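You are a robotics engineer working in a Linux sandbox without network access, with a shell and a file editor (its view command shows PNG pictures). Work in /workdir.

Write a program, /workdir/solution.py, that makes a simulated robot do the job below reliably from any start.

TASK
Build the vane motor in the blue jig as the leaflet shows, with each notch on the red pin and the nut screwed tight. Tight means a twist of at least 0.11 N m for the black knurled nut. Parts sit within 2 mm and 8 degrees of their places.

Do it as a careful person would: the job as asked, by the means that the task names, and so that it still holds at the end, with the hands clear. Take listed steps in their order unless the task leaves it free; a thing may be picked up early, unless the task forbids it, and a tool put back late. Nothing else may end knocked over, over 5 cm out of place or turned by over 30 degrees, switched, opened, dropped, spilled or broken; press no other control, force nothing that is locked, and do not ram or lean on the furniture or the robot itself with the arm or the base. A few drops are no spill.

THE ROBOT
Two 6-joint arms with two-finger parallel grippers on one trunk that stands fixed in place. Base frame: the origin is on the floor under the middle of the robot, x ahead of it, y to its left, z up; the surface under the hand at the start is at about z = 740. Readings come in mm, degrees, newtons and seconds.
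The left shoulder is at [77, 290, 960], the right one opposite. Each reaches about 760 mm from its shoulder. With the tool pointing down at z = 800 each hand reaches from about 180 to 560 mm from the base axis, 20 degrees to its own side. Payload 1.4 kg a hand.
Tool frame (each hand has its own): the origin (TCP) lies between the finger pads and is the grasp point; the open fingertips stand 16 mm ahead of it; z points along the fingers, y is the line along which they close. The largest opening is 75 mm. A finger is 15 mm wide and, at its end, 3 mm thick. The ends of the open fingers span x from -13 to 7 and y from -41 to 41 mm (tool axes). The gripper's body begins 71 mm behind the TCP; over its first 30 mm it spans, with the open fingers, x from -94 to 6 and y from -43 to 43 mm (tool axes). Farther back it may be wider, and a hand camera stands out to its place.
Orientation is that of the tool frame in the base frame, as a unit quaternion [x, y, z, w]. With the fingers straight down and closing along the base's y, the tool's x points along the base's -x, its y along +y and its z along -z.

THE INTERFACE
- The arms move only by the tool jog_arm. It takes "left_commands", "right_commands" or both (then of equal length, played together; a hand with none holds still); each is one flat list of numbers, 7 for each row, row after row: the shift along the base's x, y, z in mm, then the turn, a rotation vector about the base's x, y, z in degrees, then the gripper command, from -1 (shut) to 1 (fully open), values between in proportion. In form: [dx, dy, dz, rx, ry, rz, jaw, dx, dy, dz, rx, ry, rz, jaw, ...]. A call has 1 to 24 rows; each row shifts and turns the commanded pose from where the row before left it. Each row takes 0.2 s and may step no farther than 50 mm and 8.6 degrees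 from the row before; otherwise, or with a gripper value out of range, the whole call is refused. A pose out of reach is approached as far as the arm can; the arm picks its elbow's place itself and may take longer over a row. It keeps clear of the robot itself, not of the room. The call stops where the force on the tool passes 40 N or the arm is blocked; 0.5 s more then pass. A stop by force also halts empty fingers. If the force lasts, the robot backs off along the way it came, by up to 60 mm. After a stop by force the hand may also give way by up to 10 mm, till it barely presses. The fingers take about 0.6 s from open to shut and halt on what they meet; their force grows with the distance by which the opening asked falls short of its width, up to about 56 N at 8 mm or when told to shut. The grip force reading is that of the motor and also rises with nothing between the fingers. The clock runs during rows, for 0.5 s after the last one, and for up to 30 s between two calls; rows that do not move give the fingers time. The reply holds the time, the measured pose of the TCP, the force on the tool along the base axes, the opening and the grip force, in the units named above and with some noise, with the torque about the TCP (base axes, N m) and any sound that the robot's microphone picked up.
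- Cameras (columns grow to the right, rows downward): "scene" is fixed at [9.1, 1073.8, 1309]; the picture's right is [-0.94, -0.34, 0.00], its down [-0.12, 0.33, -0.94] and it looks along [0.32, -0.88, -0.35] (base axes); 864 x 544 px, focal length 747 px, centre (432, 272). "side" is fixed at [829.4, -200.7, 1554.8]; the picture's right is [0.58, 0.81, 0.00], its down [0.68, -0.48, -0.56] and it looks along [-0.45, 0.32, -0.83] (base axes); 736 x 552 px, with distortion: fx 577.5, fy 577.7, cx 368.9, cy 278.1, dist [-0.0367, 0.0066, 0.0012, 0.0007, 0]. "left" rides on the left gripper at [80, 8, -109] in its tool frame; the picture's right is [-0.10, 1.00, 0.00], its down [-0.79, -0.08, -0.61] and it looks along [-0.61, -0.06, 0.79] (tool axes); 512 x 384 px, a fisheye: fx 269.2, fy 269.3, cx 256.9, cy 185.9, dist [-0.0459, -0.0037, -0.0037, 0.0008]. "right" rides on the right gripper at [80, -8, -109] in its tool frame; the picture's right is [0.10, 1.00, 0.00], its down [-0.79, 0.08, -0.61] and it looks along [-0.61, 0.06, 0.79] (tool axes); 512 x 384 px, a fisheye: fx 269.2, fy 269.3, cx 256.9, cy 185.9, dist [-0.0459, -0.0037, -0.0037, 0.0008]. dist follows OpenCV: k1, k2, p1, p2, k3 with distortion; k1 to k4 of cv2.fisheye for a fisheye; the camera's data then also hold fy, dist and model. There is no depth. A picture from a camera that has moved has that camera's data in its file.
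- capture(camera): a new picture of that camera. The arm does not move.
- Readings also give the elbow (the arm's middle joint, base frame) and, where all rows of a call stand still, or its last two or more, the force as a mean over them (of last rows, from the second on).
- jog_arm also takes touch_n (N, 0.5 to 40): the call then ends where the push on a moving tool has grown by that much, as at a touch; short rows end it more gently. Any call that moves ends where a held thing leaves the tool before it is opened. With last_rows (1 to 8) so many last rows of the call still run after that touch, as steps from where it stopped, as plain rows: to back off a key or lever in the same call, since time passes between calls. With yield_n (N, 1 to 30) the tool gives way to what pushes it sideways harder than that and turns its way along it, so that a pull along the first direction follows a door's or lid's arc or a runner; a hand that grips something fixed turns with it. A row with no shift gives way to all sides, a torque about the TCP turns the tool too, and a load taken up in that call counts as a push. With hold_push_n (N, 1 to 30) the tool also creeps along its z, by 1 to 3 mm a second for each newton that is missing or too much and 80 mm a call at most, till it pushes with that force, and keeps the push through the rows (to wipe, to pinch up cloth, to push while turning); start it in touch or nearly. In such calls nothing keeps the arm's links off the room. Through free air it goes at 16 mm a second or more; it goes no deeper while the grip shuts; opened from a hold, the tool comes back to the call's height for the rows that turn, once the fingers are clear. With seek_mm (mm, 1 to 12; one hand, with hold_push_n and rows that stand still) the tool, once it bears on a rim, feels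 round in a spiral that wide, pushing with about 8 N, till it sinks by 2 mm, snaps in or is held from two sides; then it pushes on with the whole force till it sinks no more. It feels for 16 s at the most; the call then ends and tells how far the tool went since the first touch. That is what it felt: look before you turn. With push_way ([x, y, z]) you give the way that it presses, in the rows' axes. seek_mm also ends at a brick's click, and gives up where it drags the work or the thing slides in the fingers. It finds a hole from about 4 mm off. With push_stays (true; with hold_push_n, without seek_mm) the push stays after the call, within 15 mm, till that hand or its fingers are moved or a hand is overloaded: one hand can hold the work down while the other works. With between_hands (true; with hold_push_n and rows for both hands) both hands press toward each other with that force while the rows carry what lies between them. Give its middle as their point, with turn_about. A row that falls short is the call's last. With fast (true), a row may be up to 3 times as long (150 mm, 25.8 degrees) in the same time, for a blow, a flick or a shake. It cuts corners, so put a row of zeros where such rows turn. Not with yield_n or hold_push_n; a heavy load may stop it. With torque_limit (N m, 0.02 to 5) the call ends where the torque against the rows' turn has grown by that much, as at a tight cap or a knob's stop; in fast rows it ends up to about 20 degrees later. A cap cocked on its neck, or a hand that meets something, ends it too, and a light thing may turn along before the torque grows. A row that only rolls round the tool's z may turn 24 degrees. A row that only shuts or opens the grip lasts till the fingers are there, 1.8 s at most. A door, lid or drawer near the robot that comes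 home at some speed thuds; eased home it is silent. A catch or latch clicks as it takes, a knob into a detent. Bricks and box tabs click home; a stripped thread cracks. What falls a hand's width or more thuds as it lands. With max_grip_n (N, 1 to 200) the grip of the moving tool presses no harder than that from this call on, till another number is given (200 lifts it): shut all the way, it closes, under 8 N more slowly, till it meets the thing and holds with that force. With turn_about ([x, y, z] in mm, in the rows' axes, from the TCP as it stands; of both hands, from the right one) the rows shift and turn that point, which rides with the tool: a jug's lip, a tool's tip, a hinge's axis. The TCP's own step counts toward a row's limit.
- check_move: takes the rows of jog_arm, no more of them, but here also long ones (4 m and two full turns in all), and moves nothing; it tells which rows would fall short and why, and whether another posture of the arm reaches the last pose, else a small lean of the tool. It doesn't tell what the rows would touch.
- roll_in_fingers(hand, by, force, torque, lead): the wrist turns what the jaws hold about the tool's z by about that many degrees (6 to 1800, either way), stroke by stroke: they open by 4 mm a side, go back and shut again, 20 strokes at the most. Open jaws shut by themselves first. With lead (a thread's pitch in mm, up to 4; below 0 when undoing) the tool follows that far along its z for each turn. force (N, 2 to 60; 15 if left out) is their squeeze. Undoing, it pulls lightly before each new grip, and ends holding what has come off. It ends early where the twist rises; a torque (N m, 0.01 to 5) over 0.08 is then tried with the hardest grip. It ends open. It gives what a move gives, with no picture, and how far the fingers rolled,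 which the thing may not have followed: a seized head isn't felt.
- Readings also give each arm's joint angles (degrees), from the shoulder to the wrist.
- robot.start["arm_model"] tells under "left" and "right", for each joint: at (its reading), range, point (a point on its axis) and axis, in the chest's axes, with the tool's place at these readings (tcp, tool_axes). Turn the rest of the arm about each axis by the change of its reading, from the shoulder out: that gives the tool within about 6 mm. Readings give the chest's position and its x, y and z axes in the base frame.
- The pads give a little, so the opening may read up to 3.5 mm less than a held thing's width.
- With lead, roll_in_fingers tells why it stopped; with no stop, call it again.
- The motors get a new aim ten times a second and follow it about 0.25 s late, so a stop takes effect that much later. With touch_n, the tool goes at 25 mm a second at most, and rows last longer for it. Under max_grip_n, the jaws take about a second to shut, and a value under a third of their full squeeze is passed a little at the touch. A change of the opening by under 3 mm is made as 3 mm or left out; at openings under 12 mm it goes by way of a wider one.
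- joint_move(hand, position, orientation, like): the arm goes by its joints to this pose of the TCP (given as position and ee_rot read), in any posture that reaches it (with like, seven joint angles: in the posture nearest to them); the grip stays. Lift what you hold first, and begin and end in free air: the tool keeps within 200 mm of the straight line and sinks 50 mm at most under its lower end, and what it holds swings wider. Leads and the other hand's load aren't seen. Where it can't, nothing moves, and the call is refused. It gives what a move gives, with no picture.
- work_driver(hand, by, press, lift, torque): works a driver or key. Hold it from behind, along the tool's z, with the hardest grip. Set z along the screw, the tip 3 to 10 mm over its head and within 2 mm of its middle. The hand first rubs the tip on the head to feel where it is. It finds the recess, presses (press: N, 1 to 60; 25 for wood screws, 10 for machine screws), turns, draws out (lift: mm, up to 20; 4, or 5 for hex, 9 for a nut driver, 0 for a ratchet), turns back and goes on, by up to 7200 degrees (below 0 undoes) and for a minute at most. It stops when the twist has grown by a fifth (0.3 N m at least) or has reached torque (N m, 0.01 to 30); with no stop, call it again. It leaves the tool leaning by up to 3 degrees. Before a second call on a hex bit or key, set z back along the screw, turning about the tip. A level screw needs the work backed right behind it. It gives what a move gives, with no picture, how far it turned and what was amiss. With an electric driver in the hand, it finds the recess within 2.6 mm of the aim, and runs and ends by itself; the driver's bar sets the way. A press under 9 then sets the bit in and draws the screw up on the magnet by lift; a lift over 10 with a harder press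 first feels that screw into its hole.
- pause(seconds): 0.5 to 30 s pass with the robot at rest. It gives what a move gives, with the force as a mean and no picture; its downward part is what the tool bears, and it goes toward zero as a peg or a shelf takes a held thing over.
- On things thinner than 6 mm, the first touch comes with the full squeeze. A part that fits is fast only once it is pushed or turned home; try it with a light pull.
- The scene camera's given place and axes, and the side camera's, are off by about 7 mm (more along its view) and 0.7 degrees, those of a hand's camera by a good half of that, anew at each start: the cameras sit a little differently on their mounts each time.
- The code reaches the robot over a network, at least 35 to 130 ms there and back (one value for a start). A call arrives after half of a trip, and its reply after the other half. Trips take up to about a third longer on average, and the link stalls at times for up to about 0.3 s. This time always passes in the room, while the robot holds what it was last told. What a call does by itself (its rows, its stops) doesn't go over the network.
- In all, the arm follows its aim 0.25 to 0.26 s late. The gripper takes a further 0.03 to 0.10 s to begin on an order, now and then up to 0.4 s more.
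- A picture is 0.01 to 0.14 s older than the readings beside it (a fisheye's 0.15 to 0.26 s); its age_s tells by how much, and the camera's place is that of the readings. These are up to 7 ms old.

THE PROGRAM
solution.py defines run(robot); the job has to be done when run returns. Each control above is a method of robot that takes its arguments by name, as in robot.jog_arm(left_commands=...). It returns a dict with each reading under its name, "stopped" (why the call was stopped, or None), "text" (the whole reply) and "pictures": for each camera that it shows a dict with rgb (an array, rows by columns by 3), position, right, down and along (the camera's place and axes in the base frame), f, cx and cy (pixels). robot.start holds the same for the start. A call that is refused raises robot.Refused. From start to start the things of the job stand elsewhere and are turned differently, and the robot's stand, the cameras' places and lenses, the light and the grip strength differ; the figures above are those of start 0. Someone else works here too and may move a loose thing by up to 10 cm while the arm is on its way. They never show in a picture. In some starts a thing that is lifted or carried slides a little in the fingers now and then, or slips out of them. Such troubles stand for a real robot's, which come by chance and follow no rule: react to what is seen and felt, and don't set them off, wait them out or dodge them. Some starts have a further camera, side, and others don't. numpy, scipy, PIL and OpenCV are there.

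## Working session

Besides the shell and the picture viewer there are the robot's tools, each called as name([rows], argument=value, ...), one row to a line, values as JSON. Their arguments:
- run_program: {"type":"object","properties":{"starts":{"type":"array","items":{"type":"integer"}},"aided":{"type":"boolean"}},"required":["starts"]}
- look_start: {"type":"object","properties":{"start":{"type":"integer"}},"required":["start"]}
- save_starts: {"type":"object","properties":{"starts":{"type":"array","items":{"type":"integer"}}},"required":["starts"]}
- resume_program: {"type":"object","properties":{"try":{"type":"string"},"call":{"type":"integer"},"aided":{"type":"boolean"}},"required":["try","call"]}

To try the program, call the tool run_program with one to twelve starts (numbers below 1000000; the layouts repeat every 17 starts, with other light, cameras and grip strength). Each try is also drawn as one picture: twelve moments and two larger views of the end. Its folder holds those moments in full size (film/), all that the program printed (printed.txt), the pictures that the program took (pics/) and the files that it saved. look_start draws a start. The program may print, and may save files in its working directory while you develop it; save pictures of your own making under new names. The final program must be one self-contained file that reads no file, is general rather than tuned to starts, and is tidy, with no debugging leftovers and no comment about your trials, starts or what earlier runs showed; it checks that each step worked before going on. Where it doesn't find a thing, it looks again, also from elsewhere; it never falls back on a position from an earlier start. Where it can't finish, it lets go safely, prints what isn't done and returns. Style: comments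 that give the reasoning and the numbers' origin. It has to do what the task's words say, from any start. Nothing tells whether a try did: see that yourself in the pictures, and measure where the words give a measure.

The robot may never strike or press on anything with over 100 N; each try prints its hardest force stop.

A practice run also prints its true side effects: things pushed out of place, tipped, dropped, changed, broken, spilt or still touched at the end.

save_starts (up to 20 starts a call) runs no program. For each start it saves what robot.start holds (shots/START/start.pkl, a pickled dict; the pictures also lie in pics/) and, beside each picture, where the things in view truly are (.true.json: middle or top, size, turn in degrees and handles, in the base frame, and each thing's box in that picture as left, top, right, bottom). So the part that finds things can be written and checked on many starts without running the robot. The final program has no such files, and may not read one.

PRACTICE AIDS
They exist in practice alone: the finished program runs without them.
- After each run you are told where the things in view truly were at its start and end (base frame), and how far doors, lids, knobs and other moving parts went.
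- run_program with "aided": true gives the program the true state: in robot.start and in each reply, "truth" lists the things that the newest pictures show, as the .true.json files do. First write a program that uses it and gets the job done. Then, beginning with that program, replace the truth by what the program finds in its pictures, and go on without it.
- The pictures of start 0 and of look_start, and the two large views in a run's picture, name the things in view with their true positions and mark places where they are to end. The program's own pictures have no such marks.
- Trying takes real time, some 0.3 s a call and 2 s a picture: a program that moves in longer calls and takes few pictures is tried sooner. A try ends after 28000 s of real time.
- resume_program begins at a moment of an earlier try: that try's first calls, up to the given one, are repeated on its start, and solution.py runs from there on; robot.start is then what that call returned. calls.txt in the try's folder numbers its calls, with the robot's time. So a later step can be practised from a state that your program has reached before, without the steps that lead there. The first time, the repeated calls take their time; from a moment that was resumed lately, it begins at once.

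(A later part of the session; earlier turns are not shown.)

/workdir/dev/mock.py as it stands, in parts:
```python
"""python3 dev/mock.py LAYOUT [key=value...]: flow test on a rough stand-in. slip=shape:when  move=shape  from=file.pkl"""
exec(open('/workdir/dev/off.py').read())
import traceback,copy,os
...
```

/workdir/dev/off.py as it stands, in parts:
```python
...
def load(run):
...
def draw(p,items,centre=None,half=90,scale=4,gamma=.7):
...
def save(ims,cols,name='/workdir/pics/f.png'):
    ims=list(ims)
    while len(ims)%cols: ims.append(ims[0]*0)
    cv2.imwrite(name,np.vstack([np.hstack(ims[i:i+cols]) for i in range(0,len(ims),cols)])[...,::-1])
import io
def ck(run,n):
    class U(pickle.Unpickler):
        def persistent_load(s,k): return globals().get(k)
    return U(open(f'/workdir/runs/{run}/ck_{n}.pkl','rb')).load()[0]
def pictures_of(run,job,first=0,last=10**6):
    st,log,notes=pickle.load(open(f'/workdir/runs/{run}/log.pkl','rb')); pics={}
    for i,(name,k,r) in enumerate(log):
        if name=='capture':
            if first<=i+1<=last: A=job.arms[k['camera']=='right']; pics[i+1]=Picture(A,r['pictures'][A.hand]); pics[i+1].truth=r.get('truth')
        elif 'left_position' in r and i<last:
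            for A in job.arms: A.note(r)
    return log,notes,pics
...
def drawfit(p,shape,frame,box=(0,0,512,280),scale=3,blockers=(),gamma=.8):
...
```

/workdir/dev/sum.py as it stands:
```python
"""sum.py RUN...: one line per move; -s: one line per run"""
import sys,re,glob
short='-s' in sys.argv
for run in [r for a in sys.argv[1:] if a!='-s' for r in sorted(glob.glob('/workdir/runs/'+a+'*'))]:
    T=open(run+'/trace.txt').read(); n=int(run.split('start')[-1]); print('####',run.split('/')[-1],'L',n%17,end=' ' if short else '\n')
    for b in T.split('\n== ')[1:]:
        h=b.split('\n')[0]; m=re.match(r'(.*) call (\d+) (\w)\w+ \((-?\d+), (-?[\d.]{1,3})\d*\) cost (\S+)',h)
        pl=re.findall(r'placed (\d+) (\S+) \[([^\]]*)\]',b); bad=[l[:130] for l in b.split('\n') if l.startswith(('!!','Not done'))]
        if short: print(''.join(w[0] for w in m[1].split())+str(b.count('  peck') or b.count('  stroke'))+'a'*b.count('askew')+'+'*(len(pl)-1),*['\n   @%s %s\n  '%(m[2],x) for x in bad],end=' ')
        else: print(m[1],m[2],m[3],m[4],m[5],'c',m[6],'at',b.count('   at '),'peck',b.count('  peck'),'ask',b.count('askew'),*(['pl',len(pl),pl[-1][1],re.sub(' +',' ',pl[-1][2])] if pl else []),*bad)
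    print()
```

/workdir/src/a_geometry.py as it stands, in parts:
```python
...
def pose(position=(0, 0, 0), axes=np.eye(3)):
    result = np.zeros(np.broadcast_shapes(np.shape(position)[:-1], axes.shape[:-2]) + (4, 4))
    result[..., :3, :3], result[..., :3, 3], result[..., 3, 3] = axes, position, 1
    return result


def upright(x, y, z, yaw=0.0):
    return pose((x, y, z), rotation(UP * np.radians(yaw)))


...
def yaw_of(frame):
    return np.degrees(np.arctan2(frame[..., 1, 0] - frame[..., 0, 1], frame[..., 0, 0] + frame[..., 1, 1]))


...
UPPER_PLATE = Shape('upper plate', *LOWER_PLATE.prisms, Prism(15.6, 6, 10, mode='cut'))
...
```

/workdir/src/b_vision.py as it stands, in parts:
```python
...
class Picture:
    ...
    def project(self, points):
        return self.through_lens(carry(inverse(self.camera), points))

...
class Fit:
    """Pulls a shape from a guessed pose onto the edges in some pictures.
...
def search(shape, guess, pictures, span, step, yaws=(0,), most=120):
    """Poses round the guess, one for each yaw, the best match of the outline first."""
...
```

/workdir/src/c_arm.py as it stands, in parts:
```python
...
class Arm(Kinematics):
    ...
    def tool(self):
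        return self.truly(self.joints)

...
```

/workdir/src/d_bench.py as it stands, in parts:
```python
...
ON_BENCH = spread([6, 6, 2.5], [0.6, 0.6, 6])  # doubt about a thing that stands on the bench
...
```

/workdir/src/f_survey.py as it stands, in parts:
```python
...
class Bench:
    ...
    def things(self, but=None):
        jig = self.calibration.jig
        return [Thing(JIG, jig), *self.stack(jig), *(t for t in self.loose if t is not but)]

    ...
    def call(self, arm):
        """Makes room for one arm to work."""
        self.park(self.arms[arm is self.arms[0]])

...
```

run_program(starts=[119,124,122,129], aided=true)

```text
start 119: the program ran to its end; ended at 922 s after 459 calls; force stops 0; side effects: none; picture: runs/025_start119/film.png
truly, at the start (base frame, mm): ball bearing middle [503.0, -141.0, 744.0], turned -51.0 degrees; bronze end plate middle [451.0, 224.0, 745.0], turned -91.0 degrees; ball bearing middle [331.0, -7.0, 744.0], turned 112.0 degrees; bronze end plate middle [552.0, 177.0, 745.0], turned -141.0 degrees; dark motor cylinder middle [399.0, 74.0, 752.0], turned 69.0 degrees; slotted rotor middle [322.0, 137.0, 778.0], turned -178.0 degrees; fibre vane middle [543.0, -56.0, 755.0], turned -102.0 degrees; fibre vane middle [510.0, -49.0, 755.0], turned -102.0 degrees; fibre vane middle [477.0, -42.0, 755.0], turned -102.0 degrees; fibre vane middle [443.0, -35.0, 755.0], turned -102.0 degrees; black knurled nut middle [581.0, -177.0, 748.0], turned 7.0 degrees; nylon parts holder middle [522.0, -52.0, 756.0], turned 78.0 degrees; yellow-taped bundle middle [185.0, -480.0, 758.0], turned -179.0 degrees; red-taped bundle middle [115.0, -480.0, 758.0], turned -180.0 degrees; fine P400 sanding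 disc middle [590.0, 373.0, 761.0], turned 115.0 degrees
truly, at the end (base frame, mm): ball bearing middle [500.0, 100.0, 807.0], turned 39.0 degrees; bronze end plate middle [500.0, 100.0, 769.0], turned -90.0 degrees; ball bearing middle [500.0, 100.0, 765.0], turned -162.0 degrees; bronze end plate middle [500.0, 100.0, 803.0], turned -91.0 degrees; dark motor cylinder middle [501.0, 100.0, 786.0], turned -89.0 degrees; slotted rotor middle [500.0, 100.0, 786.0], turned -94.0 degrees; fibre vane middle [499.0, 84.0, 785.0], turned -94.0 degrees; fibre vane middle [484.0, 101.0, 785.0], turned 176.0 degrees; fibre vane middle [501.0, 115.0, 785.0], turned -94.0 degrees; fibre vane middle [516.0, 99.0, 785.0], turned -4.0 degrees; black knurled nut middle [500.0, 100.0, 819.0], turned 92.0 degrees; yellow-taped bundle middle [185.0, -480.0, 758.0], turned -179.0 degrees; red-taped bundle middle [115.0, -480.0, 758.0], turned -180.0 degrees; blue-taped bundle middle [45.0, -480.0, 758.0], turned 179.0 degrees; blue tray middle [420.0, 572.0, 771.0], turned -90.0 degrees; fine P400 sanding disc middle [590.0, 373.0, 761.0], turned 115.0 degrees
truly, parts that move: brown tube carton left bottom flap turns from 90 (shut) to 0 (open) degrees: 0 at the start, 0 to 0 on the way, 0 at the end; brown tube carton left wall turns from 90 (shut) to 0 (open) degrees: 2 at the start, 2 to 2 on the way, 2 at the end
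calls 459 cpu 98

start 124: the program ran to its end; ended at 983 s after 428 calls; force stops 0; side effects: none; picture: runs/025_start124/film.png
truly, at the start (base frame, mm): ball bearing middle [287.0, -116.0, 744.0], turned -13.0 degrees; bronze end plate middle [238.0, 113.0, 745.0], turned -105.0 degrees; ball bearing middle [279.0, -53.0, 744.0], turned 36.0 degrees; bronze end plate middle [324.0, 98.0, 745.0], turned 91.0 degrees; dark motor cylinder middle [466.0, 198.0, 752.0], turned 36.0 degrees; slotted rotor middle [459.0, -118.0, 778.0], turned -125.0 degrees; fibre vane middle [454.0, -12.0, 755.0], turned -76.0 degrees; fibre vane middle [421.0, -20.0, 755.0], turned -76.0 degrees; fibre vane middle [389.0, -28.0, 755.0], turned -76.0 degrees; fibre vane middle [356.0, -37.0, 755.0], turned -76.0 degrees; black knurled nut middle [421.0, -213.0, 748.0], turned -34.0 degrees; nylon parts holder middle [433.0, -17.0, 756.0], turned 104.0 degrees; fine P400 sanding disc middle [490.0, 373.0, 761.0], turned 115.0 degrees; leaflet middle [651.0, -18.0, 873.0], turned -89.0 degrees
truly, at the end (base frame, mm): ball bearing middle [400.0, 100.0, 807.0], turned 75.0 degrees; bronze end plate middle [400.0, 100.0, 769.0], turned -90.0 degrees; ball bearing middle [400.0, 100.0, 765.0], turned 129.0 degrees; bronze end plate middle [400.0, 100.0, 803.0], turned -89.0 degrees; dark motor cylinder middle [400.0, 100.0, 786.0], turned -91.0 degrees; slotted rotor middle [400.0, 100.0, 786.0], turned -94.0 degrees; fibre vane middle [384.0, 101.0, 785.0], turned -4.0 degrees; fibre vane middle [415.0, 99.0, 785.0], turned -4.0 degrees; fibre vane middle [399.0, 85.0, 785.0], turned -93.0 degrees; fibre vane middle [401.0, 115.0, 785.0], turned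 86.0 degrees; black knurled nut middle [400.0, 100.0, 819.0], turned 53.0 degrees; yellow-taped bundle middle [85.0, -480.0, 758.0], turned -179.0 degrees; fine P400 sanding disc middle [490.0, 373.0, 761.0], turned 115.0 degrees; blue tray middle [320.0, 572.0, 771.0], turned -90.0 degrees; wooden bar holder middle [503.0, 572.0, 768.0], turned -90.0 degrees; medium P240 sanding disc middle [635.0, 369.0, 761.0], turned 95.0 degrees
calls 428 cpu 89

start 122: the program ran to its end; ended at 851 s after 422 calls; force stops 0; side effects: none; picture: runs/025_start122/film.png
truly, at the start (base frame, mm): ball bearing middle [430.0, -280.0, 744.0], turned 125.0 degrees; bronze end plate middle [443.0, 111.0, 745.0], turned -68.0 degrees; ball bearing middle [545.0, 40.0, 744.0], turned -153.0 degrees; bronze end plate middle [527.0, 127.0, 745.0], turned -89.0 degrees; dark motor cylinder middle [376.0, -5.0, 752.0], turned -25.0 degrees; slotted rotor middle [296.0, -176.0, 778.0], turned -91.0 degrees; fibre vane middle [454.0, -170.0, 755.0], turned -88.0 degrees; fibre vane middle [420.0, -171.0, 755.0], turned -88.0 degrees; fibre vane middle [386.0, -172.0, 755.0], turned -88.0 degrees; fibre vane middle [352.0, -174.0, 755.0], turned -88.0 degrees; black knurled nut middle [272.0, -35.0, 748.0], turned 94.0 degrees; blue tray middle [370.0, 472.0, 771.0], turned -90.0 degrees; yellow-taped bundle middle [135.0, -580.0, 758.0], turned -179.0 degrees; red-taped bundle middle [65.0, -580.0, 758.0], turned -180.0 degrees; blue-taped bundle middle [-5.0, -580.0, 758.0], turned 179.0 degrees; wooden bar holder middle [553.0, 472.0, 768.0], turned -90.0 degrees
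truly, at the end (base frame, mm): ball bearing middle [450.0, 0.0, 765.0], turned -145.0 degrees; bronze end plate middle [450.0, 0.0, 769.0], turned -88.0 degrees; ball bearing middle [450.0, 0.0, 807.0], turned 87.0 degrees; bronze end plate middle [450.0, 0.0, 803.0], turned -91.0 degrees; dark motor cylinder middle [451.0, 0.0, 786.0], turned -90.0 degrees; slotted rotor middle [450.0, 0.0, 786.0], turned -4.0 degrees; fibre vane middle [465.0, -1.0, 785.0], turned 176.0 degrees; fibre vane middle [449.0, -16.0, 785.0], turned -94.0 degrees; fibre vane middle [434.0, 1.0, 785.0], turned 176.0 degrees; fibre vane middle [451.0, 15.0, 785.0], turned -94.0 degrees; black knurled nut middle [450.0, 0.0, 819.0], turned -176.0 degrees; blue tray middle [370.0, 472.0, 771.0], turned -90.0 degrees; nylon parts holder middle [434.0, -171.0, 756.0], turned 92.0 degrees; yellow-taped bundle middle [135.0, -580.0, 758.0], turned -179.0 degrees; fine P400 sanding disc middle [540.0, 273.0, 761.0], turned 115.0 degrees; red-taped bundle middle [65.0, -580.0, 758.0], turned -180.0 degrees
calls 422 cpu 92

start 129: the program ran to its end; ended at 964 s after 460 calls; force stops 0; side effects: none; picture: runs/025_start129/film.png
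truly, at the start (base frame, mm): ball bearing middle [366.0, -233.0, 744.0], turned 49.0 degrees; bronze end plate middle [357.0, 114.0, 745.0], turned -83.0 degrees; ball bearing middle [585.0, -80.0, 744.0], turned -138.0 degrees; bronze end plate middle [562.0, 148.0, 745.0], turned 40.0 degrees; dark motor cylinder middle [421.0, -5.0, 752.0], turned -96.0 degrees; slotted rotor middle [561.0, -187.0, 778.0], turned -176.0 degrees; fibre vane middle [442.0, -122.0, 755.0], turned -81.0 degrees; fibre vane middle [408.0, -127.0, 755.0], turned -81.0 degrees; fibre vane middle [375.0, -133.0, 755.0], turned -81.0 degrees; fibre vane middle [341.0, -138.0, 755.0], turned -81.0 degrees; black knurled nut middle [312.0, -35.0, 748.0], turned -88.0 degrees; blue tray middle [420.0, 472.0, 771.0], turned -90.0 degrees; nylon parts holder middle [420.0, -125.0, 756.0], turned 99.0 degrees; wooden bar holder middle [603.0, 472.0, 768.0], turned -90.0 degrees; fine P400 sanding disc middle [590.0, 273.0, 761.0], turned 115.0 degrees
truly, at the end (base frame, mm): ball bearing middle [500.0, 0.0, 765.0], turned 140.0 degrees; bronze end plate middle [500.0, 0.0, 769.0], turned -90.0 degrees; ball bearing middle [500.0, 0.0, 807.0], turned -167.0 degrees; bronze end plate middle [500.0, 0.0, 803.0], turned -89.0 degrees; dark motor cylinder middle [500.0, 0.0, 786.0], turned -90.0 degrees; slotted rotor middle [500.0, 0.0, 786.0], turned -94.0 degrees; fibre vane middle [483.0, 1.0, 785.0], turned 176.0 degrees; fibre vane middle [499.0, -18.0, 785.0], turned 87.0 degrees; fibre vane middle [515.0, -1.0, 785.0], turned 176.0 degrees; fibre vane middle [501.0, 15.0, 785.0], turned -94.0 degrees; black knurled nut middle [500.0, 0.0, 819.0], turned 27.0 degrees; blue tray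 middle [420.0, 472.0, 771.0], turned -90.0 degrees; yellow-taped bundle middle [185.0, -580.0, 758.0], turned -179.0 degrees; red-taped bundle middle [115.0, -580.0, 758.0], turned -180.0 degrees; nylon parts holder middle [418.0, -126.0, 756.0], turned 99.0 degrees; blue-taped bundle middle [45.0, -580.0, 758.0], turned 179.0 degrees
calls 460 cpu 102
```

```bash
cd /workdir && cp -r src src_bak7 && python3 dev/sum.py -s 025; grep -h felt runs/025*/trace.txt | cut -c1-110; awk '/^== spanner/{p=1} p' runs/025_start129/trace.txt | grep -v '   jig' | cut -c1-150 | tail -14; cat runs/025_start129/printed.txt | tail -5
```

```text
#### 025_start119 L 0 b1aa lp1a r1 c1 v12a+ v3a v1 v1a up0 up0 
   @218 !! the upper plate is not where it was
   up0 up0 
   @232 !! STOP call 240 ['clock: 441.1', "left joints allow a turn about the tool's z of: [20.0, -60.0]", 'stopped in row 6 (left hand): 
   
   @232 !! the left arm fell short: stopped in row 6 (left hand): the held thing left the tool; the commanded pose is now the measured one
   up1 b10aa n5a s13 
#### 025_start122 L 3 b1 lp4a r1 c1 v2aa+ v1+ v1a v1a up1 b0 b0 
   @212 !! STOP call 223 ['clock: 409.0', "left joints allow a turn about the tool's z of: [130.0, -110.0]", 'stopped in row 7 (left hand)
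   
   @212 !! the left arm fell short: stopped in row 7 (left hand): the held thing left the tool; the commanded pose is now the measured one
   b1 n1aaa s17 
#### 025_start124 L 5 b1 lp1 r2a c1 v1a+ v2 v2 v1 up0 up1 b0aaaaa n1 s22 
#### 025_start129 L 10 b1 lp1 r1a c0 c1 v3+ v1a v1++ v2a+ up0 
   @204 !! the fingers shut without the upper plate
   up0 
   @226 !! the fingers shut without the upper plate
   up0 
   @246 !! the fingers shut without the upper plate
   up0 
   @266 !! the fingers shut without the upper plate
   up1 b1 n1+ s17 
   felt 202 0.7 [-1.3 -0.3  1.1  0.  -0.   0. ] level 741.8 [-0.7, 2.3, 6.8]
   felt 87 0.75 [-1.3  2.1  1.1  0.   0.  -0. ] level 738.8 [-0.4, 0.8, 6.6]
   felt 119 0.56 [ 1.4  0.4 -2.   0.   0.1  0. ] level 738.4 [0.7, 1.0, 4.3]
   felt 153 0.71 [-2.1  0.2  2.2 -0.   0.  -0. ] level 739.7 [-5.2, 0.2, 7.6]
   felt 138 0.8 [-1.6  0.4  0.3  0.  -0.   0. ] level 740.1 [-7.6, 5.4, 4.1]
   felt 211 0.77 [-4.9  1.2  3.3  0.   0.1 -0. ] level 740.2 [-8.8, 5.3, 5.2]
   felt 100 0.55 [ 0.1 -0.2 -0.1  0.   0.   0. ] level 743.0 [0.3, 1.0, 6.5]
   felt 191 0.74 [-0.5  1.1  1.8  0.   0.   0. ] level 743.1 [-2.9, 3.4, 6.9]
   felt 199 0.63 [ 2.3 -0.1  4.2 -0.  -0.  -0. ] level 743.8 [-0.1, -1.4, 8.2]
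   felt 98 0.61 [ 0.2  0.5 -0.9  0.  -0.   0. ] level 739.0 [-2.1, -0.3, 5.9]
   felt 114 0.73 [-1.5  0.9  1.3  0.  -0.   0. ] level 739.3 [-6.7, -2.4, 14.9]
   felt 89 0.77 [-2.1 -0.4  2.  -0.   0.   0. ] level 738.3 [-6.0, -2.4, 5.9]
   felt 99 0.74 [-0.3  0.2 -0.4  0.   0.   0. ] level 743.1 [-2.5, -2.7, 8.2]
   stroke 144 [   0.7   -2.8    3.9    0.5   -0.4 -143.8] [-4.2, 2.2, 1.5] 0.04 25.5 36.6 None
  nut 116 0.61 2.0 hand [-0.2  0.   1.3  0.  -0.  -0.2] [(821.0, -109.0)]
   stroke 144 [   0.5   -2.2    3.5    0.6   -0.3 -143.7] [-7.4, 3.1, 0.7] 0.05 25.5 36.6 None
  nut 116 0.71 1.6 hand [ 0.5 -0.3  2.1 -0.4 -0.3 -0. ] [(821.0, 108.0)]
   stroke 144 [   0.9   -3.4    0.     0.7   -1.  -144.1] [-7.7, 3.0, 0.8] 0.08 25.5 36.2 None
  nut 114 0.66 1.1 hand [-0.5 -0.3  2.5  0.2 -0.3  0.1] [(820.0, -35.0)]
   stroke 144 [   0.5   -2.5    2.3    0.7   -0.4 -143.8] [-7.2, 2.5, -0.4] 0.05 24.9 36.6 None
  nut 114 0.64 0.5 hand [-1.4 -1.3  4.6 -0.2  0.6  0.1] [(820.0, -178.0)]
   stroke 144 [   1.    -3.     1.8    0.9   -0.4 -143.3] [-5.7, 2.2, 1.0] 0.14 25.2 36.6 None
  nut 114 0.6 -0.1 hand [-1.5  0.1  2.4 -0.4 -0.1  0.1] [(819.0, 38.0)]
   stroke 144 [  0.7  -1.3   2.9   0.1   0.4 -12.2] [-5.9, 6.6, 0.3] -0.07 25.5 37.2 stopped in row 5 (left hand): the torque grew by the amount asked
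  nut 113 0.58 -0.1 hand [-0.3  0.8  0.5  0.4  0.4  0.2] [(819.0, 29.0)]
   stroke 30 [ 0.2  0.4 -2.6  0.3  0.5 -1.6] [0.1, -1.1, -0.2] 0.16 25.2 36.4 stopped in row 6 (left hand): the torque grew by the amount asked; the c
  nut 115 0.62 0.1 hand [-0.1  0.6  0.9 -0.2 -0.3  0.1] [(819.0, 27.0)]
calls 460 cpu 102
```

View /workdir/runs/025_start129/film.png

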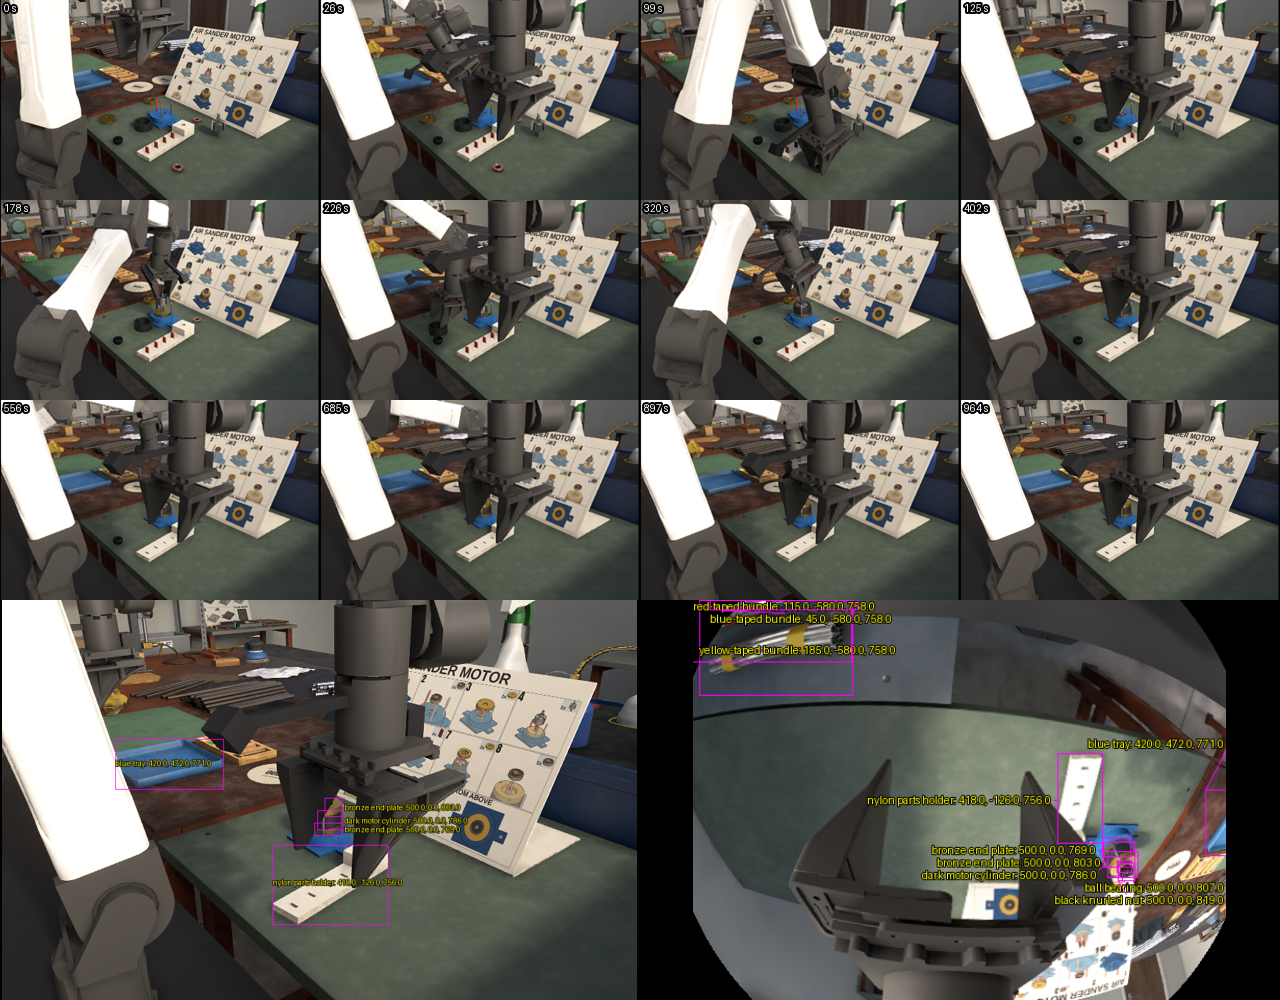

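```bash
cd /workdir && awk '/^== upper plate call 204/{p=1} /^== upper plate call 246/{p=0} p' runs/025_start129/trace.txt | cut -c1-150; echo; awk '/^== upper plate call 218/{p=1} /^== bearing/{p=0} p' runs/025_start119/trace.txt | cut -c1-150 | head -32; cat dev/t22.py; python3 dev/t22.py 025_start119 plate | tail -14;  python3 dev/t22.py 025_start122 bearing | tail
```

```text
== upper plate call 204 left (24, 3.0) cost 2.4 at [568. 148.] to [506.   1. 798.] yaws [45, -84]
   check upper plate 208 0.97 [-1.5  0.5 -0.9  0.1  0.1  0.2] z 739.1
   check upper plate 268 0.88 [ 0.1 -0.5 -0.2  0.2  0.1 -0.1] z 738.8
   at [ 1.7 -1.1 12.3] [ 0.8 -0.7 -0.2]
   at [ 2.  -0.7 12.1] [ 0.8 -0.6 -0.3]
   at [ 2.1 -0.6 11.9] [ 0.8 -0.6 -0.3]
   at [ 2.1 -0.8 11.9] [ 0.8 -0.7 -0.3]
   at [ 2.1 -0.8 11.9] [ 0.8 -0.7 -0.3]
   at [ 1.8 -0.7 11.9] [ 0.9 -0.8 -0.6]
   gripped 0.0 38.9
!! the fingers shut without the upper plate
    upper plate [565. 148.] 0.53 [(np.float64(0.93), -140), (np.float64(0.96), -142)] 1.14
    upper plate [752.5 -60.5] 0.12 [(np.float64(0.61), -36), (np.float64(0.35), 36)] -0.18
    upper plate [659.5 200.5] 0.11 [(np.float64(0.37), 21), (np.float64(0.36), 156)] -0.1
== upper plate call 226 left (24, 3.0) cost 2.4 at [567. 148.] to [506.   1. 798.] yaws [44, -84]
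   check upper plate 221 0.91 [ 0.4  3.3 -0.6  0.1 -0.   1.5] z 739.4
   check upper plate 268 0.84 [ 0.3 -0.2 -0.4  0.2  0.2 -0. ] z 739.0
   at [ 0.6 -3.6 12. ] [-0.4 -0.9 -0.2]
   at [ 0.2 -3.7 12. ] [-0.2 -0.8 -0.3]
   at [ 0.4 -3.6 12. ] [-0.2 -0.8 -0.3]
   at [ 0.5 -3.6 11.8] [-0.1 -0.8 -0.3]
   at [ 0.5 -3.5 11.6] [-0.  -0.7 -0.5]
   at [ 0.4 -3.5 11.7] [ 0.  -0.7 -0.5]
   gripped 0.0 36.2
!! the fingers shut without the upper plate
    upper plate [566.5 149.5] 0.72 [(np.float64(0.94), -141), (np.float64(0.76), -141)] 1.29
    upper plate [665.5 205. ] 0.14 [(np.float64(0.36), 32), (np.float64(0.49), 147)] -0.28

== upper plate call 218 left (8, 1.6666666666666665) cost 0.9 at [555. 174.] to [493.  99. 798.] yaws [33, 84]
   check upper plate 175 0.87 [-3.9  0.8 -6.4  0.1  0.1  0.3] z 740.7
   check upper plate 258 0.14 [-3.9 -1.8  1.3  0.  -0.   0.1] z 742.0
!! the upper plate is not where it was
    upper plate [545.5 178. ] 0.82 [(np.float64(0.89), 36), (np.float64(0.92), 40)] 1.42
    upper plate [290.5 307. ] 0.15 [(np.float64(0.28), -60), (np.float64(0.41), 105)] -0.34
    upper plate [616.  293.5] 0.14 [(np.float64(0.2), -24), (np.float64(0.16), -81)] -0.54
== upper plate call 230 left (0, 1.0) cost 0.7 at [546. 178.] to [493.  99. 798.] yaws [40, 90]
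   check upper plate 163 0.92 [ 4.2 -0.5  1.   0.2  0.  -1.2] z 741.0
== upper plate call 232 left (8, 1.6666666666666665) cost 0.8 at [550. 177.] to [493.  99. 798.] yaws [33, 84]
   check upper plate 180 0.83 [-7.1 -0.4 -5.   0.2  0.1 -0.2] z 736.0
   check upper plate 240 0.81 [ 0.8 -1.9  2.1  0.3 -0.2  0. ] z 738.1
   at [0.3 0.7 0.4] [0.3 0.2 0.1]
   gripped 57.0 55.2
   held 225 0.75 [-0.9  0.2 -0.4 -0.4 -0.2  0.2] total [ 1.1  0.2  0.6 -0.1 -0.3  0.3] anew
!! STOP call 240 ['clock: 441.1', "left joints allow a turn about the tool's z of: [20.0, -60.0]", 'stopped in row 6 (left hand): the held thing left 
!! the left arm fell short: stopped in row 6 (left hand): the held thing left the tool; the commanded pose is now the measured one
    upper plate [542.5 179.5] 0.83 [(np.float64(0.88), 39), (np.float64(0.93), 41)] 1.39
    upper plate [289. 307.] 0.15 [(np.float64(0.3), -129), (np.float64(0.45), 63)] -0.2
    upper plate [440.5 299.5] 0.14 [(np.float64(0.26), 156), (np.float64(0.27), -27)] -0.31
== upper plate call 249 left (0, 1.0) cost 0.5 at [542. 179.] to [493.  99. 798.] yaws [41, 90]
   check upper plate 155 0.87 [ 4.6 -1.4  3.5  0.2 -0.1 -0.9] z 743.5
   check upper plate 234 0.92 [-0.5 -2.  -5.   0.1 -0.1 -0. ] z 738.4
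   at [-0.8  1.  -2.8] [ 0.1  0.6 -0.1]
   at [-0.9  1.2 -2.9] [0.2 0.5 0.2]
   at [-1.2  2.2 -3. ] [0.1 0.7 0.1]
   at [-1.1  1.6 -2.9] [0.1 0.6 0. ]
   at [-0.2  0.7 -3. ] [0.1 0.  0. ]
   at [-1.5  1.4 -3. ] [0.2 0.6 0. ]
   gripped 57.4 55.9
   held 220 0.82 [ 2.4  0.   1.1 -0.2 -0.9 -0.1] total [ 3.   0.  -1.6 -0.  -0.7 -0.1] anew
   held 220 0.82 [ 0.2 -0.  -0.2 -0.2  0.4 -0.1] total [ 3.1 -0.  -1.8 -0.3 -0.4 -0.2] 
"""t22.py RUN name: truth of things with that name over time"""
import pickle,sys,numpy as np
st,log,notes=pickle.load(open(f'/workdir/runs/{sys.argv[1]}/log.pkl','rb')); seen=[]
for i,(n,k,r) in enumerate(log):
    for t in r.get('truth') or []:
        if sys.argv[2] in t['name']:
            v=(t['centre'],t['yaw'],t['tilt'])
            if v not in seen: seen.append(v); print(i+1,*v)
263 [500.0, 105.0, 832.0] -89.0 1
265 [497.0, 100.0, 827.0] -89.0 1
267 [499.0, 100.0, 811.0] -90.0 1
268 [500.0, 100.0, 803.0] -89.0 0
350 [500.0, 99.0, 803.0] -89.0 0
360 [500.0, 99.0, 803.0] -88.0 0
362 [500.0, 100.0, 803.0] -88.0 0
366 [501.0, 100.0, 803.0] -88.0 0
394 [501.0, 100.0, 803.0] -87.0 0
395 [500.0, 99.0, 803.0] -87.0 1
396 [500.0, 99.0, 803.0] -87.0 0
403 [500.0, 100.0, 803.0] -87.0 0
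450 [499.0, 100.0, 803.0] -90.0 0
451 [500.0, 100.0, 803.0] -91.0 0
247 [450.0, 0.0, 811.0] 87.0 179
248 [451.0, 0.0, 809.0] 87.0 179
250 [451.0, 0.0, 807.0] 87.0 180
270 [450.0, 0.0, 807.0] 87.0 180
283 [450.0, 0.0, 807.0] 88.0 180
313 [449.0, 0.0, 807.0] 88.0 180
360 [449.0, 0.0, 807.0] 88.0 179
362 [450.0, 0.0, 807.0] 86.0 180
370 [449.0, -1.0, 807.0] 87.0 180
404 [449.0, 0.0, 807.0] 87.0 180
```

```bash
cd /workdir && cat > dev/t29.py <<'E'
"""t29.py RUN CK call..: whole pictures with the believed things"""
exec(open('/workdir/dev/off.py').read())
run=sys.argv[1]; job=ck(run,int(sys.argv[2])); calls=[int(c) for c in sys.argv[3:]]; log,notes,pics=pictures_of(run,job,min(calls),max(calls)+6); ims=[]
for c in calls:
    c=min(k for k in pics if k>=c); p=pics[c]
    im=draw(p,[(t.shape,t.frame) for t in job.bench.things()],None,0,1.5 if 0 else 2)[::1,::1]; im=cv2.resize(im,None,fx=.75,fy=.75,interpolation=cv2.INTER_AREA); cv2.putText(im,str(c),(5,20),0,.7,(255,255,0),2); ims.append(im)
    print(c,p.tool[:3,3],p.camera[:3,3])
save(ims,2)
E
python3 dev/t29.py 025_start129 204 205 208 217; sed -n 209,212p runs/025_start129/calls.txt | cut -c1-100; python3 - <<'E'
import pickle
st,log,notes=pickle.load(open('runs/025_start129/log.pkl','rb'))
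for i in range(207,217):
    r=log[i][2]
    if 'left_position' in r: print(i+1,r['left_position'],r['left_ft_force'],r['left_ft_torque'],r['left_joint angles'],r['left_elbow'],r['left_grip_width'])
E
```

```text
207 [563.86 146.51 859.82] [476.61  71.44 929.12]
209 [565.88 145.13 773.37] [479.05  69.25 842.32]
218 [567.82 145.01 772.17] [478.78  68.48 837.49]
209 409.7 s capture
210 411.9 s jog_arm
211 413.6 s jog_arm
212 415.4 s jog_arm
208 [561.6, 145.6, 772.4] [0.7, 0.6, 1.4] [0.0, 0.1, 0.0] [19.4, 63.9, 0.0, 53.8, 52.7, 110.4, 64.4] [302.1, 215.0, 1076.0] 74.5
210 [561.9, 146.3, 770.6] [1.8, -1.2, 5.9] [0.21, 0.18, 0.08] [19.8, 63.8, 0.0, 54.5, 51.8, 111.9, 64.5] [302.0, 212.9, 1077.1] 71.6
211 [561.8, 146.8, 770.4] [2.4, -1.7, 7.3] [0.24, 0.19, 0.1] [19.7, 63.8, 0.0, 54.5, 51.8, 111.8, 64.3] [302.0, 212.9, 1077.1] 71.6
212 [561.8, 146.9, 770.2] [4.6, -2.5, 8.5] [0.26, 0.25, 0.06] [19.7, 63.8, 0.0, 54.6, 51.7, 111.8, 64.3] [302.0, 212.9, 1077.1] 71.6
213 [561.9, 146.8, 770.1] [-2.1, -0.1, 7.7] [0.15, 0.13, 0.06] [19.7, 63.8, 0.0, 54.5, 51.7, 111.8, 64.3] [302.1, 213.1, 1076.0] 71.6
214 [561.9, 146.8, 770.1] [-2.0, 0.2, 6.7] [0.21, 0.18, 0.07] [19.7, 63.8, 0.0, 54.5, 51.7, 111.8, 64.3] [302.1, 213.1, 1076.0] 71.6
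215 [561.7, 146.6, 770.1] [3.2, -2.9, 8.5] [0.27, 0.23, 0.13] [19.8, 63.6, 0.0, 55.0, 51.3, 111.9, 64.1] [301.0, 212.8, 1077.1] 71.6
216 [561.8, 146.7, 770.0] [-3.2, -0.8, 6.8] [0.19, 0.15, 0.03] [19.7, 63.6, 0.0, 54.9, 51.4, 111.9, 64.1] [301.0, 212.8, 1077.1] 71.6
217 [563.6, 145.5, 771.1] [-2.6, -0.2, 0.0] [0.01, 0.05, -0.02] [19.9, 63.6, 0.0, 54.8, 51.0, 112.0, 63.9] [301.0, 212.8, 1077.1] 0.0
```

View /workdir/pics/f.png

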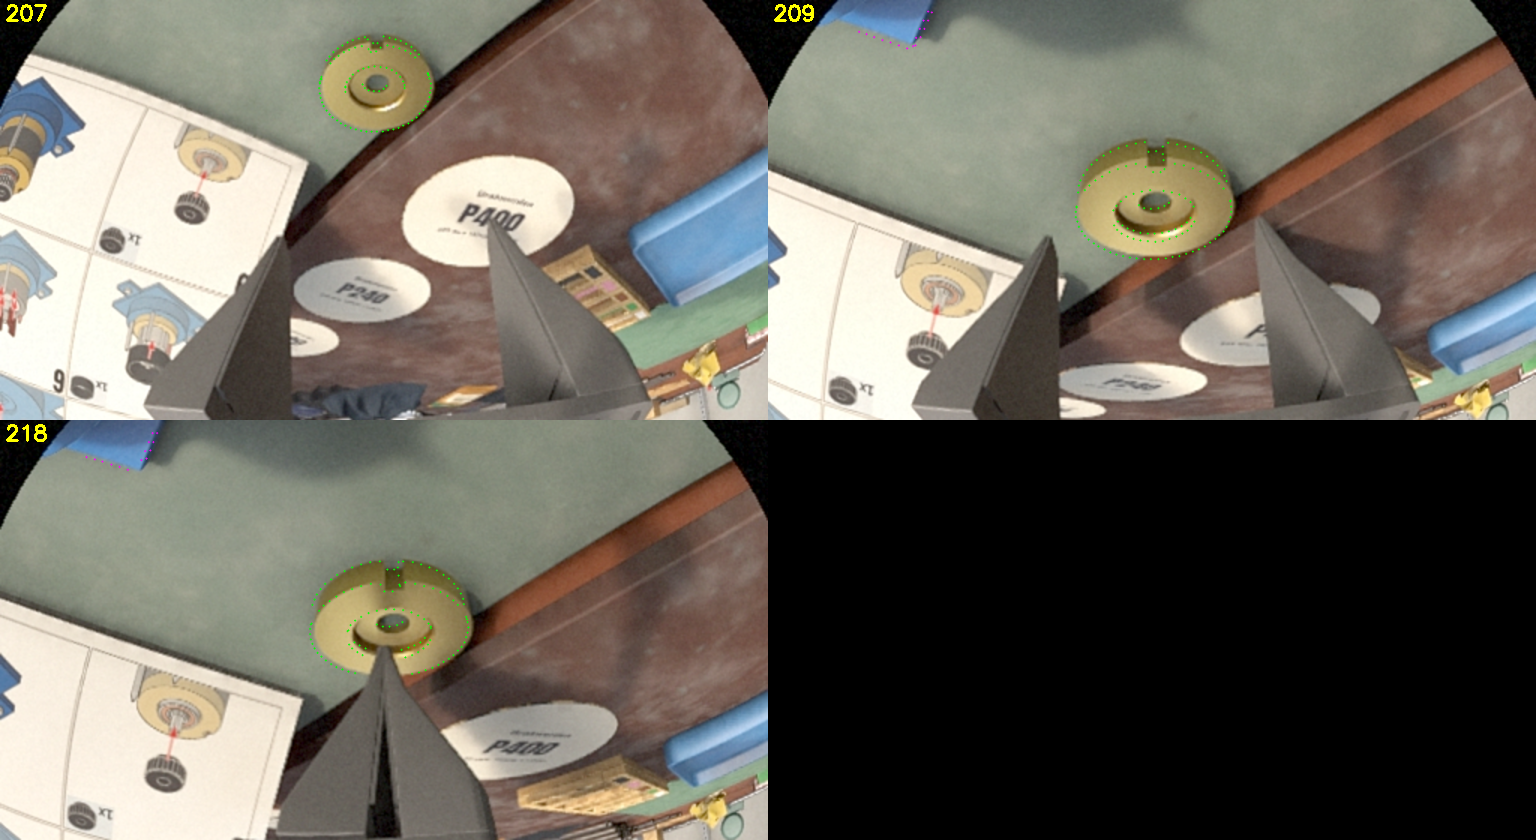

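```bash
cd /workdir && cat > dev/t30.py <<'E'
exec(open('/workdir/dev/off.py').read())
run='025_start119'; job=ck(run,218); log,notes,pics=pictures_of(run,job,219,256); b=job.bench; ims=[]
t=[t for t in b.loose if t.shape is UPPER_PLATE][0]; print(t.frame[:3,3])
for c,p in pics.items():
    if np.linalg.norm(p.tool[:2,3]-t.frame[:2,3])>25: continue
    g=search(UPPER_PLATE,upright(548,177,740,yaw_of(t.frame)),[p],14,1.2)[0]
    F=[Fit(UPPER_PLATE,pose(d*(g[:3,3]-p.camera[:3,3])/np.linalg.norm(g[:3,3]-p.camera[:3,3]))@g,[p],ON_BENCH) for d in(-10,-5,0,5,10)]
    print(c,p.tool[:3,3],[(round(f.support,2),*f.frame[:3,3].round(1).tolist()) for f in F][::2],[x['centre'] for x in p.truth if 'plate' in x['name'] and x['centre'][2]<760])
    f=max(F,key=lambda f:f.support); u=p.project(f.frame[:3,3][None])[0].astype(int); x0=int(np.clip(u[0]-70,0,372)); y0=int(np.clip(u[1]-65,0,250))
    ims.append(drawfit(p,UPPER_PLATE,f.frame,(x0,y0,x0+140,y0+120),3))
save(ims[:8],4)
E
python3 dev/t30.py | sed 's/np.float64//g'; grep -n "check upper plate" runs/025_start119/trace.txt | head -3
```

```text
272:   check upper plate 154 0.89 [ 10.4  -6.4   7.1   0.2  -0.5 -15.1] z 747.1
274:   check upper plate 175 0.87 [-3.9  0.8 -6.4  0.1  0.1  0.3] z 740.7
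275:   check upper plate 258 0.14 [-3.9 -1.8  1.3  0.  -0.   0.1] z 742.0Traceback (most recent call last):
  File "/workdir/dev/t30.py", line 2, in <module>
    run='025_start119'; job=ck(run,218); log,notes,pics=pictures_of(run,job,219,256); b=job.bench; ims=[]
                            ~~^^^^^^^^^
  File "<string>", line 31, in ck
FileNotFoundError: [Errno 2] No such file or directory: '/workdir/runs/025_start119/ck_218.pkl'
```

View /workdir/pics/f.png

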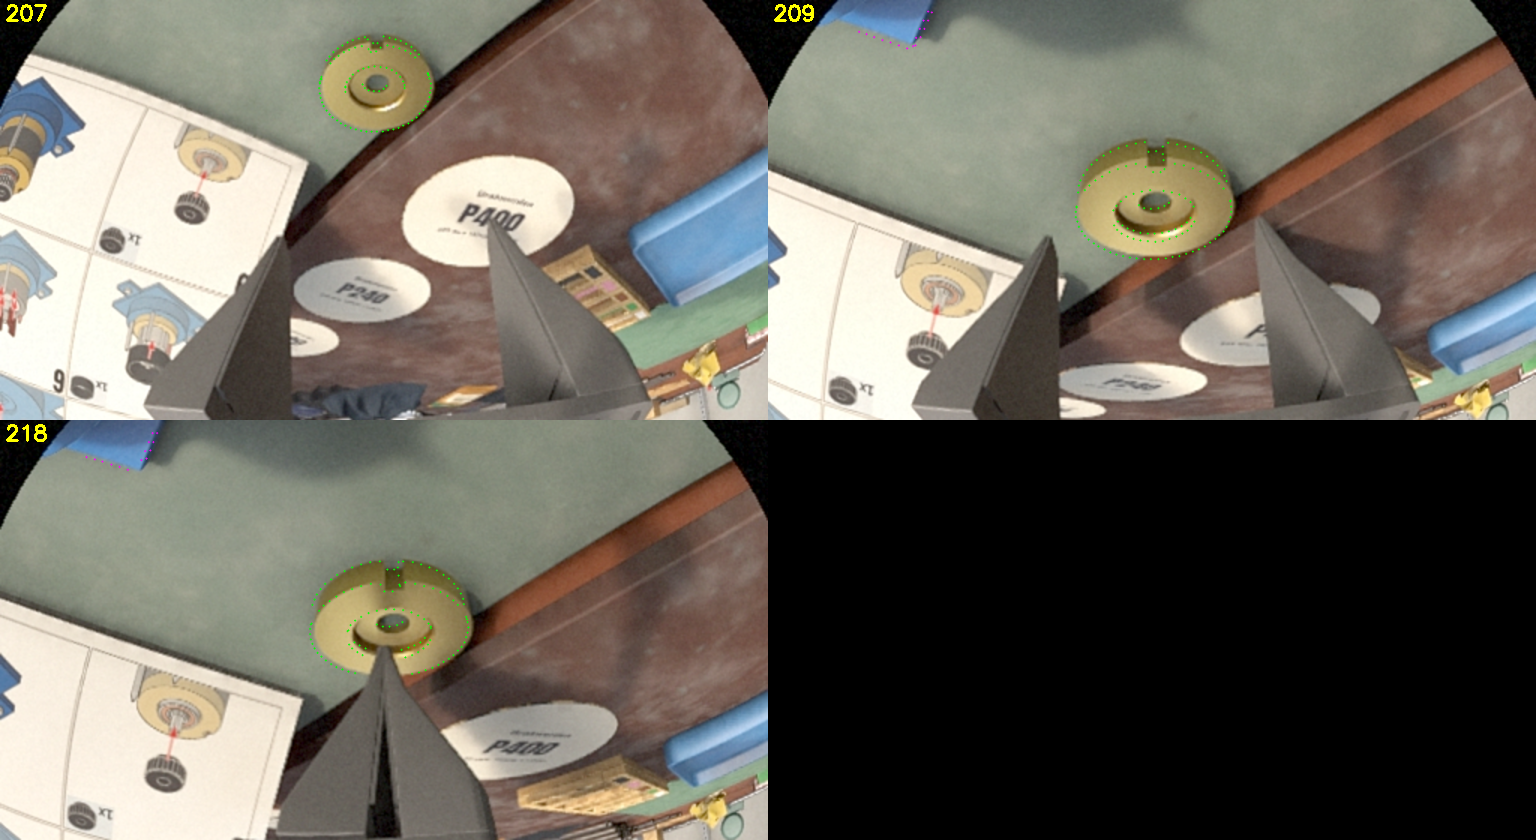

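```bash
cd /workdir && sed -i "s|^def ck(run,n):|def ck(run,n):\n    n=max(c for c in (int(re.findall(r'ck_(\\\\d+)',f)[0]) for f in glob.glob(f'/workdir/runs/{run}/ck_*')) if c<=n)|" dev/off.py && sed -i 's/job,219,256/job,216,256/' dev/t30.py && python3 dev/t30.py | sed 's/np.float64//g'; sed -n 268,273p runs/025_start119/trace.txt | cut -c1-120
```

```text
[544.43 180.03 740.  ]
218 [557.2  182.03 858.77] [((0.88), 554.7, 173.6, 747.5), ((0.88), 555.1, 173.9, 746.3), ((0.84), 555.8, 174.3, 744.4)] [[552.0, 177.0, 745.0]]
220 [565.78 173.34 864.79] [((0.83), 550.7, 174.3, 741.5), ((0.83), 551.0, 174.5, 740.5), ((0.82), 551.5, 174.7, 739.4)] [[552.0, 177.0, 745.0]]
222 [551.34 175.17 764.6 ] [((0.2), 531.5, 172.5, 747.2), ((0.83), 539.8, 175.7, 734.9), ((0.82), 540.0, 175.8, 734.5)] [[552.0, 177.0, 745.0]]
226 [549.04 190.69 867.08] [((0.88), 545.7, 176.8, 741.3), ((0.87), 545.3, 176.2, 739.9), ((0.78), 544.8, 175.3, 738.2)] [[552.0, 177.0, 745.0]]
230 [559.55 162.18 872.09] [((0.88), 546.1, 176.7, 741.0), ((0.89), 546.0, 177.6, 738.6), ((0.88), 545.9, 178.5, 736.4)] [[552.0, 177.0, 745.0]]
232 [562.67 175.77 850.24] [((0.9), 549.9, 177.1, 741.9), ((0.88), 550.2, 177.3, 740.9), ((0.89), 550.7, 177.5, 739.7)] [[552.0, 177.0, 745.0]]
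234 [549.02 178.51 850.95] [((0.8), 542.6, 176.5, 737.4), ((0.82), 543.0, 176.7, 736.3), ((0.79), 543.4, 176.9, 735.4)] [[552.0, 177.0, 745.0]]
236 [538.5  178.71 760.28] [((0.76), 543.6, 174.7, 738.6), ((0.78), 543.8, 174.8, 738.2), ((0.78), 544.1, 175.0, 737.8)] [[552.0, 177.0, 745.0]]
239 [544.56 176.12 759.14] [((0.71), 543.7, 176.0, 739.1), ((0.72), 544.0, 176.2, 738.6), ((0.74), 544.3, 176.4, 738.1)] [[552.0, 178.0, 745.0]]
245 [545.27 189.73 865.52] [((0.89), 542.8, 178.2, 741.5), ((0.85), 542.4, 177.6, 740.1), ((0.79), 541.9, 176.7, 738.3)] [[549.0, 178.0, 745.0]]
249 [553.05 158.32 871.17] [((0.89), 542.4, 178.1, 740.7), ((0.89), 542.3, 179.1, 737.9), ((0.88), 542.2, 180.0, 735.9)] [[549.0, 178.0, 745.0]]
251 [564.89 175.58 855.56] [((0.85), 546.6, 177.7, 744.3), ((0.84), 547.0, 177.9, 743.1), ((0.84), 547.6, 178.3, 741.5)] [[549.0, 178.0, 745.0]]
253 [552.38 176.72 778.97] [((0.88), 546.2, 175.8, 738.7), ((0.88), 546.4, 175.9, 738.3), ((0.9), 546.6, 176.1, 737.8)] [[549.0, 178.0, 745.0]]
   jig 530 0.93 [ 0.6 -0.5  0.5 -0.1  0.1 -0.2] tilt 0.18
   rotor 148 0.86 [-0.1  0.  -0.   0.   0.   0.3]
  placed 15 1.0 [0. 0. 0. 0. 0. 0.] [([500.0, 84.0, 785.0], -90.0, 0), ([484.0, 100.0, 785.0], 180.0, 0), ([499.0, 115.0
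== upper plate call 215 left (0, 1.0) cost 0.3 at [544. 180.] to [493.  99. 798.] yaws [54, 90]
   check upper plate 154 0.89 [ 10.4  -6.4   7.1   0.2  -0.5 -15.1] z 747.1
== upper plate call 218 left (8, 1.6666666666666665) cost 0.9 at [555. 174.] to [493.  99. 798.] yaws [33, 84]
```

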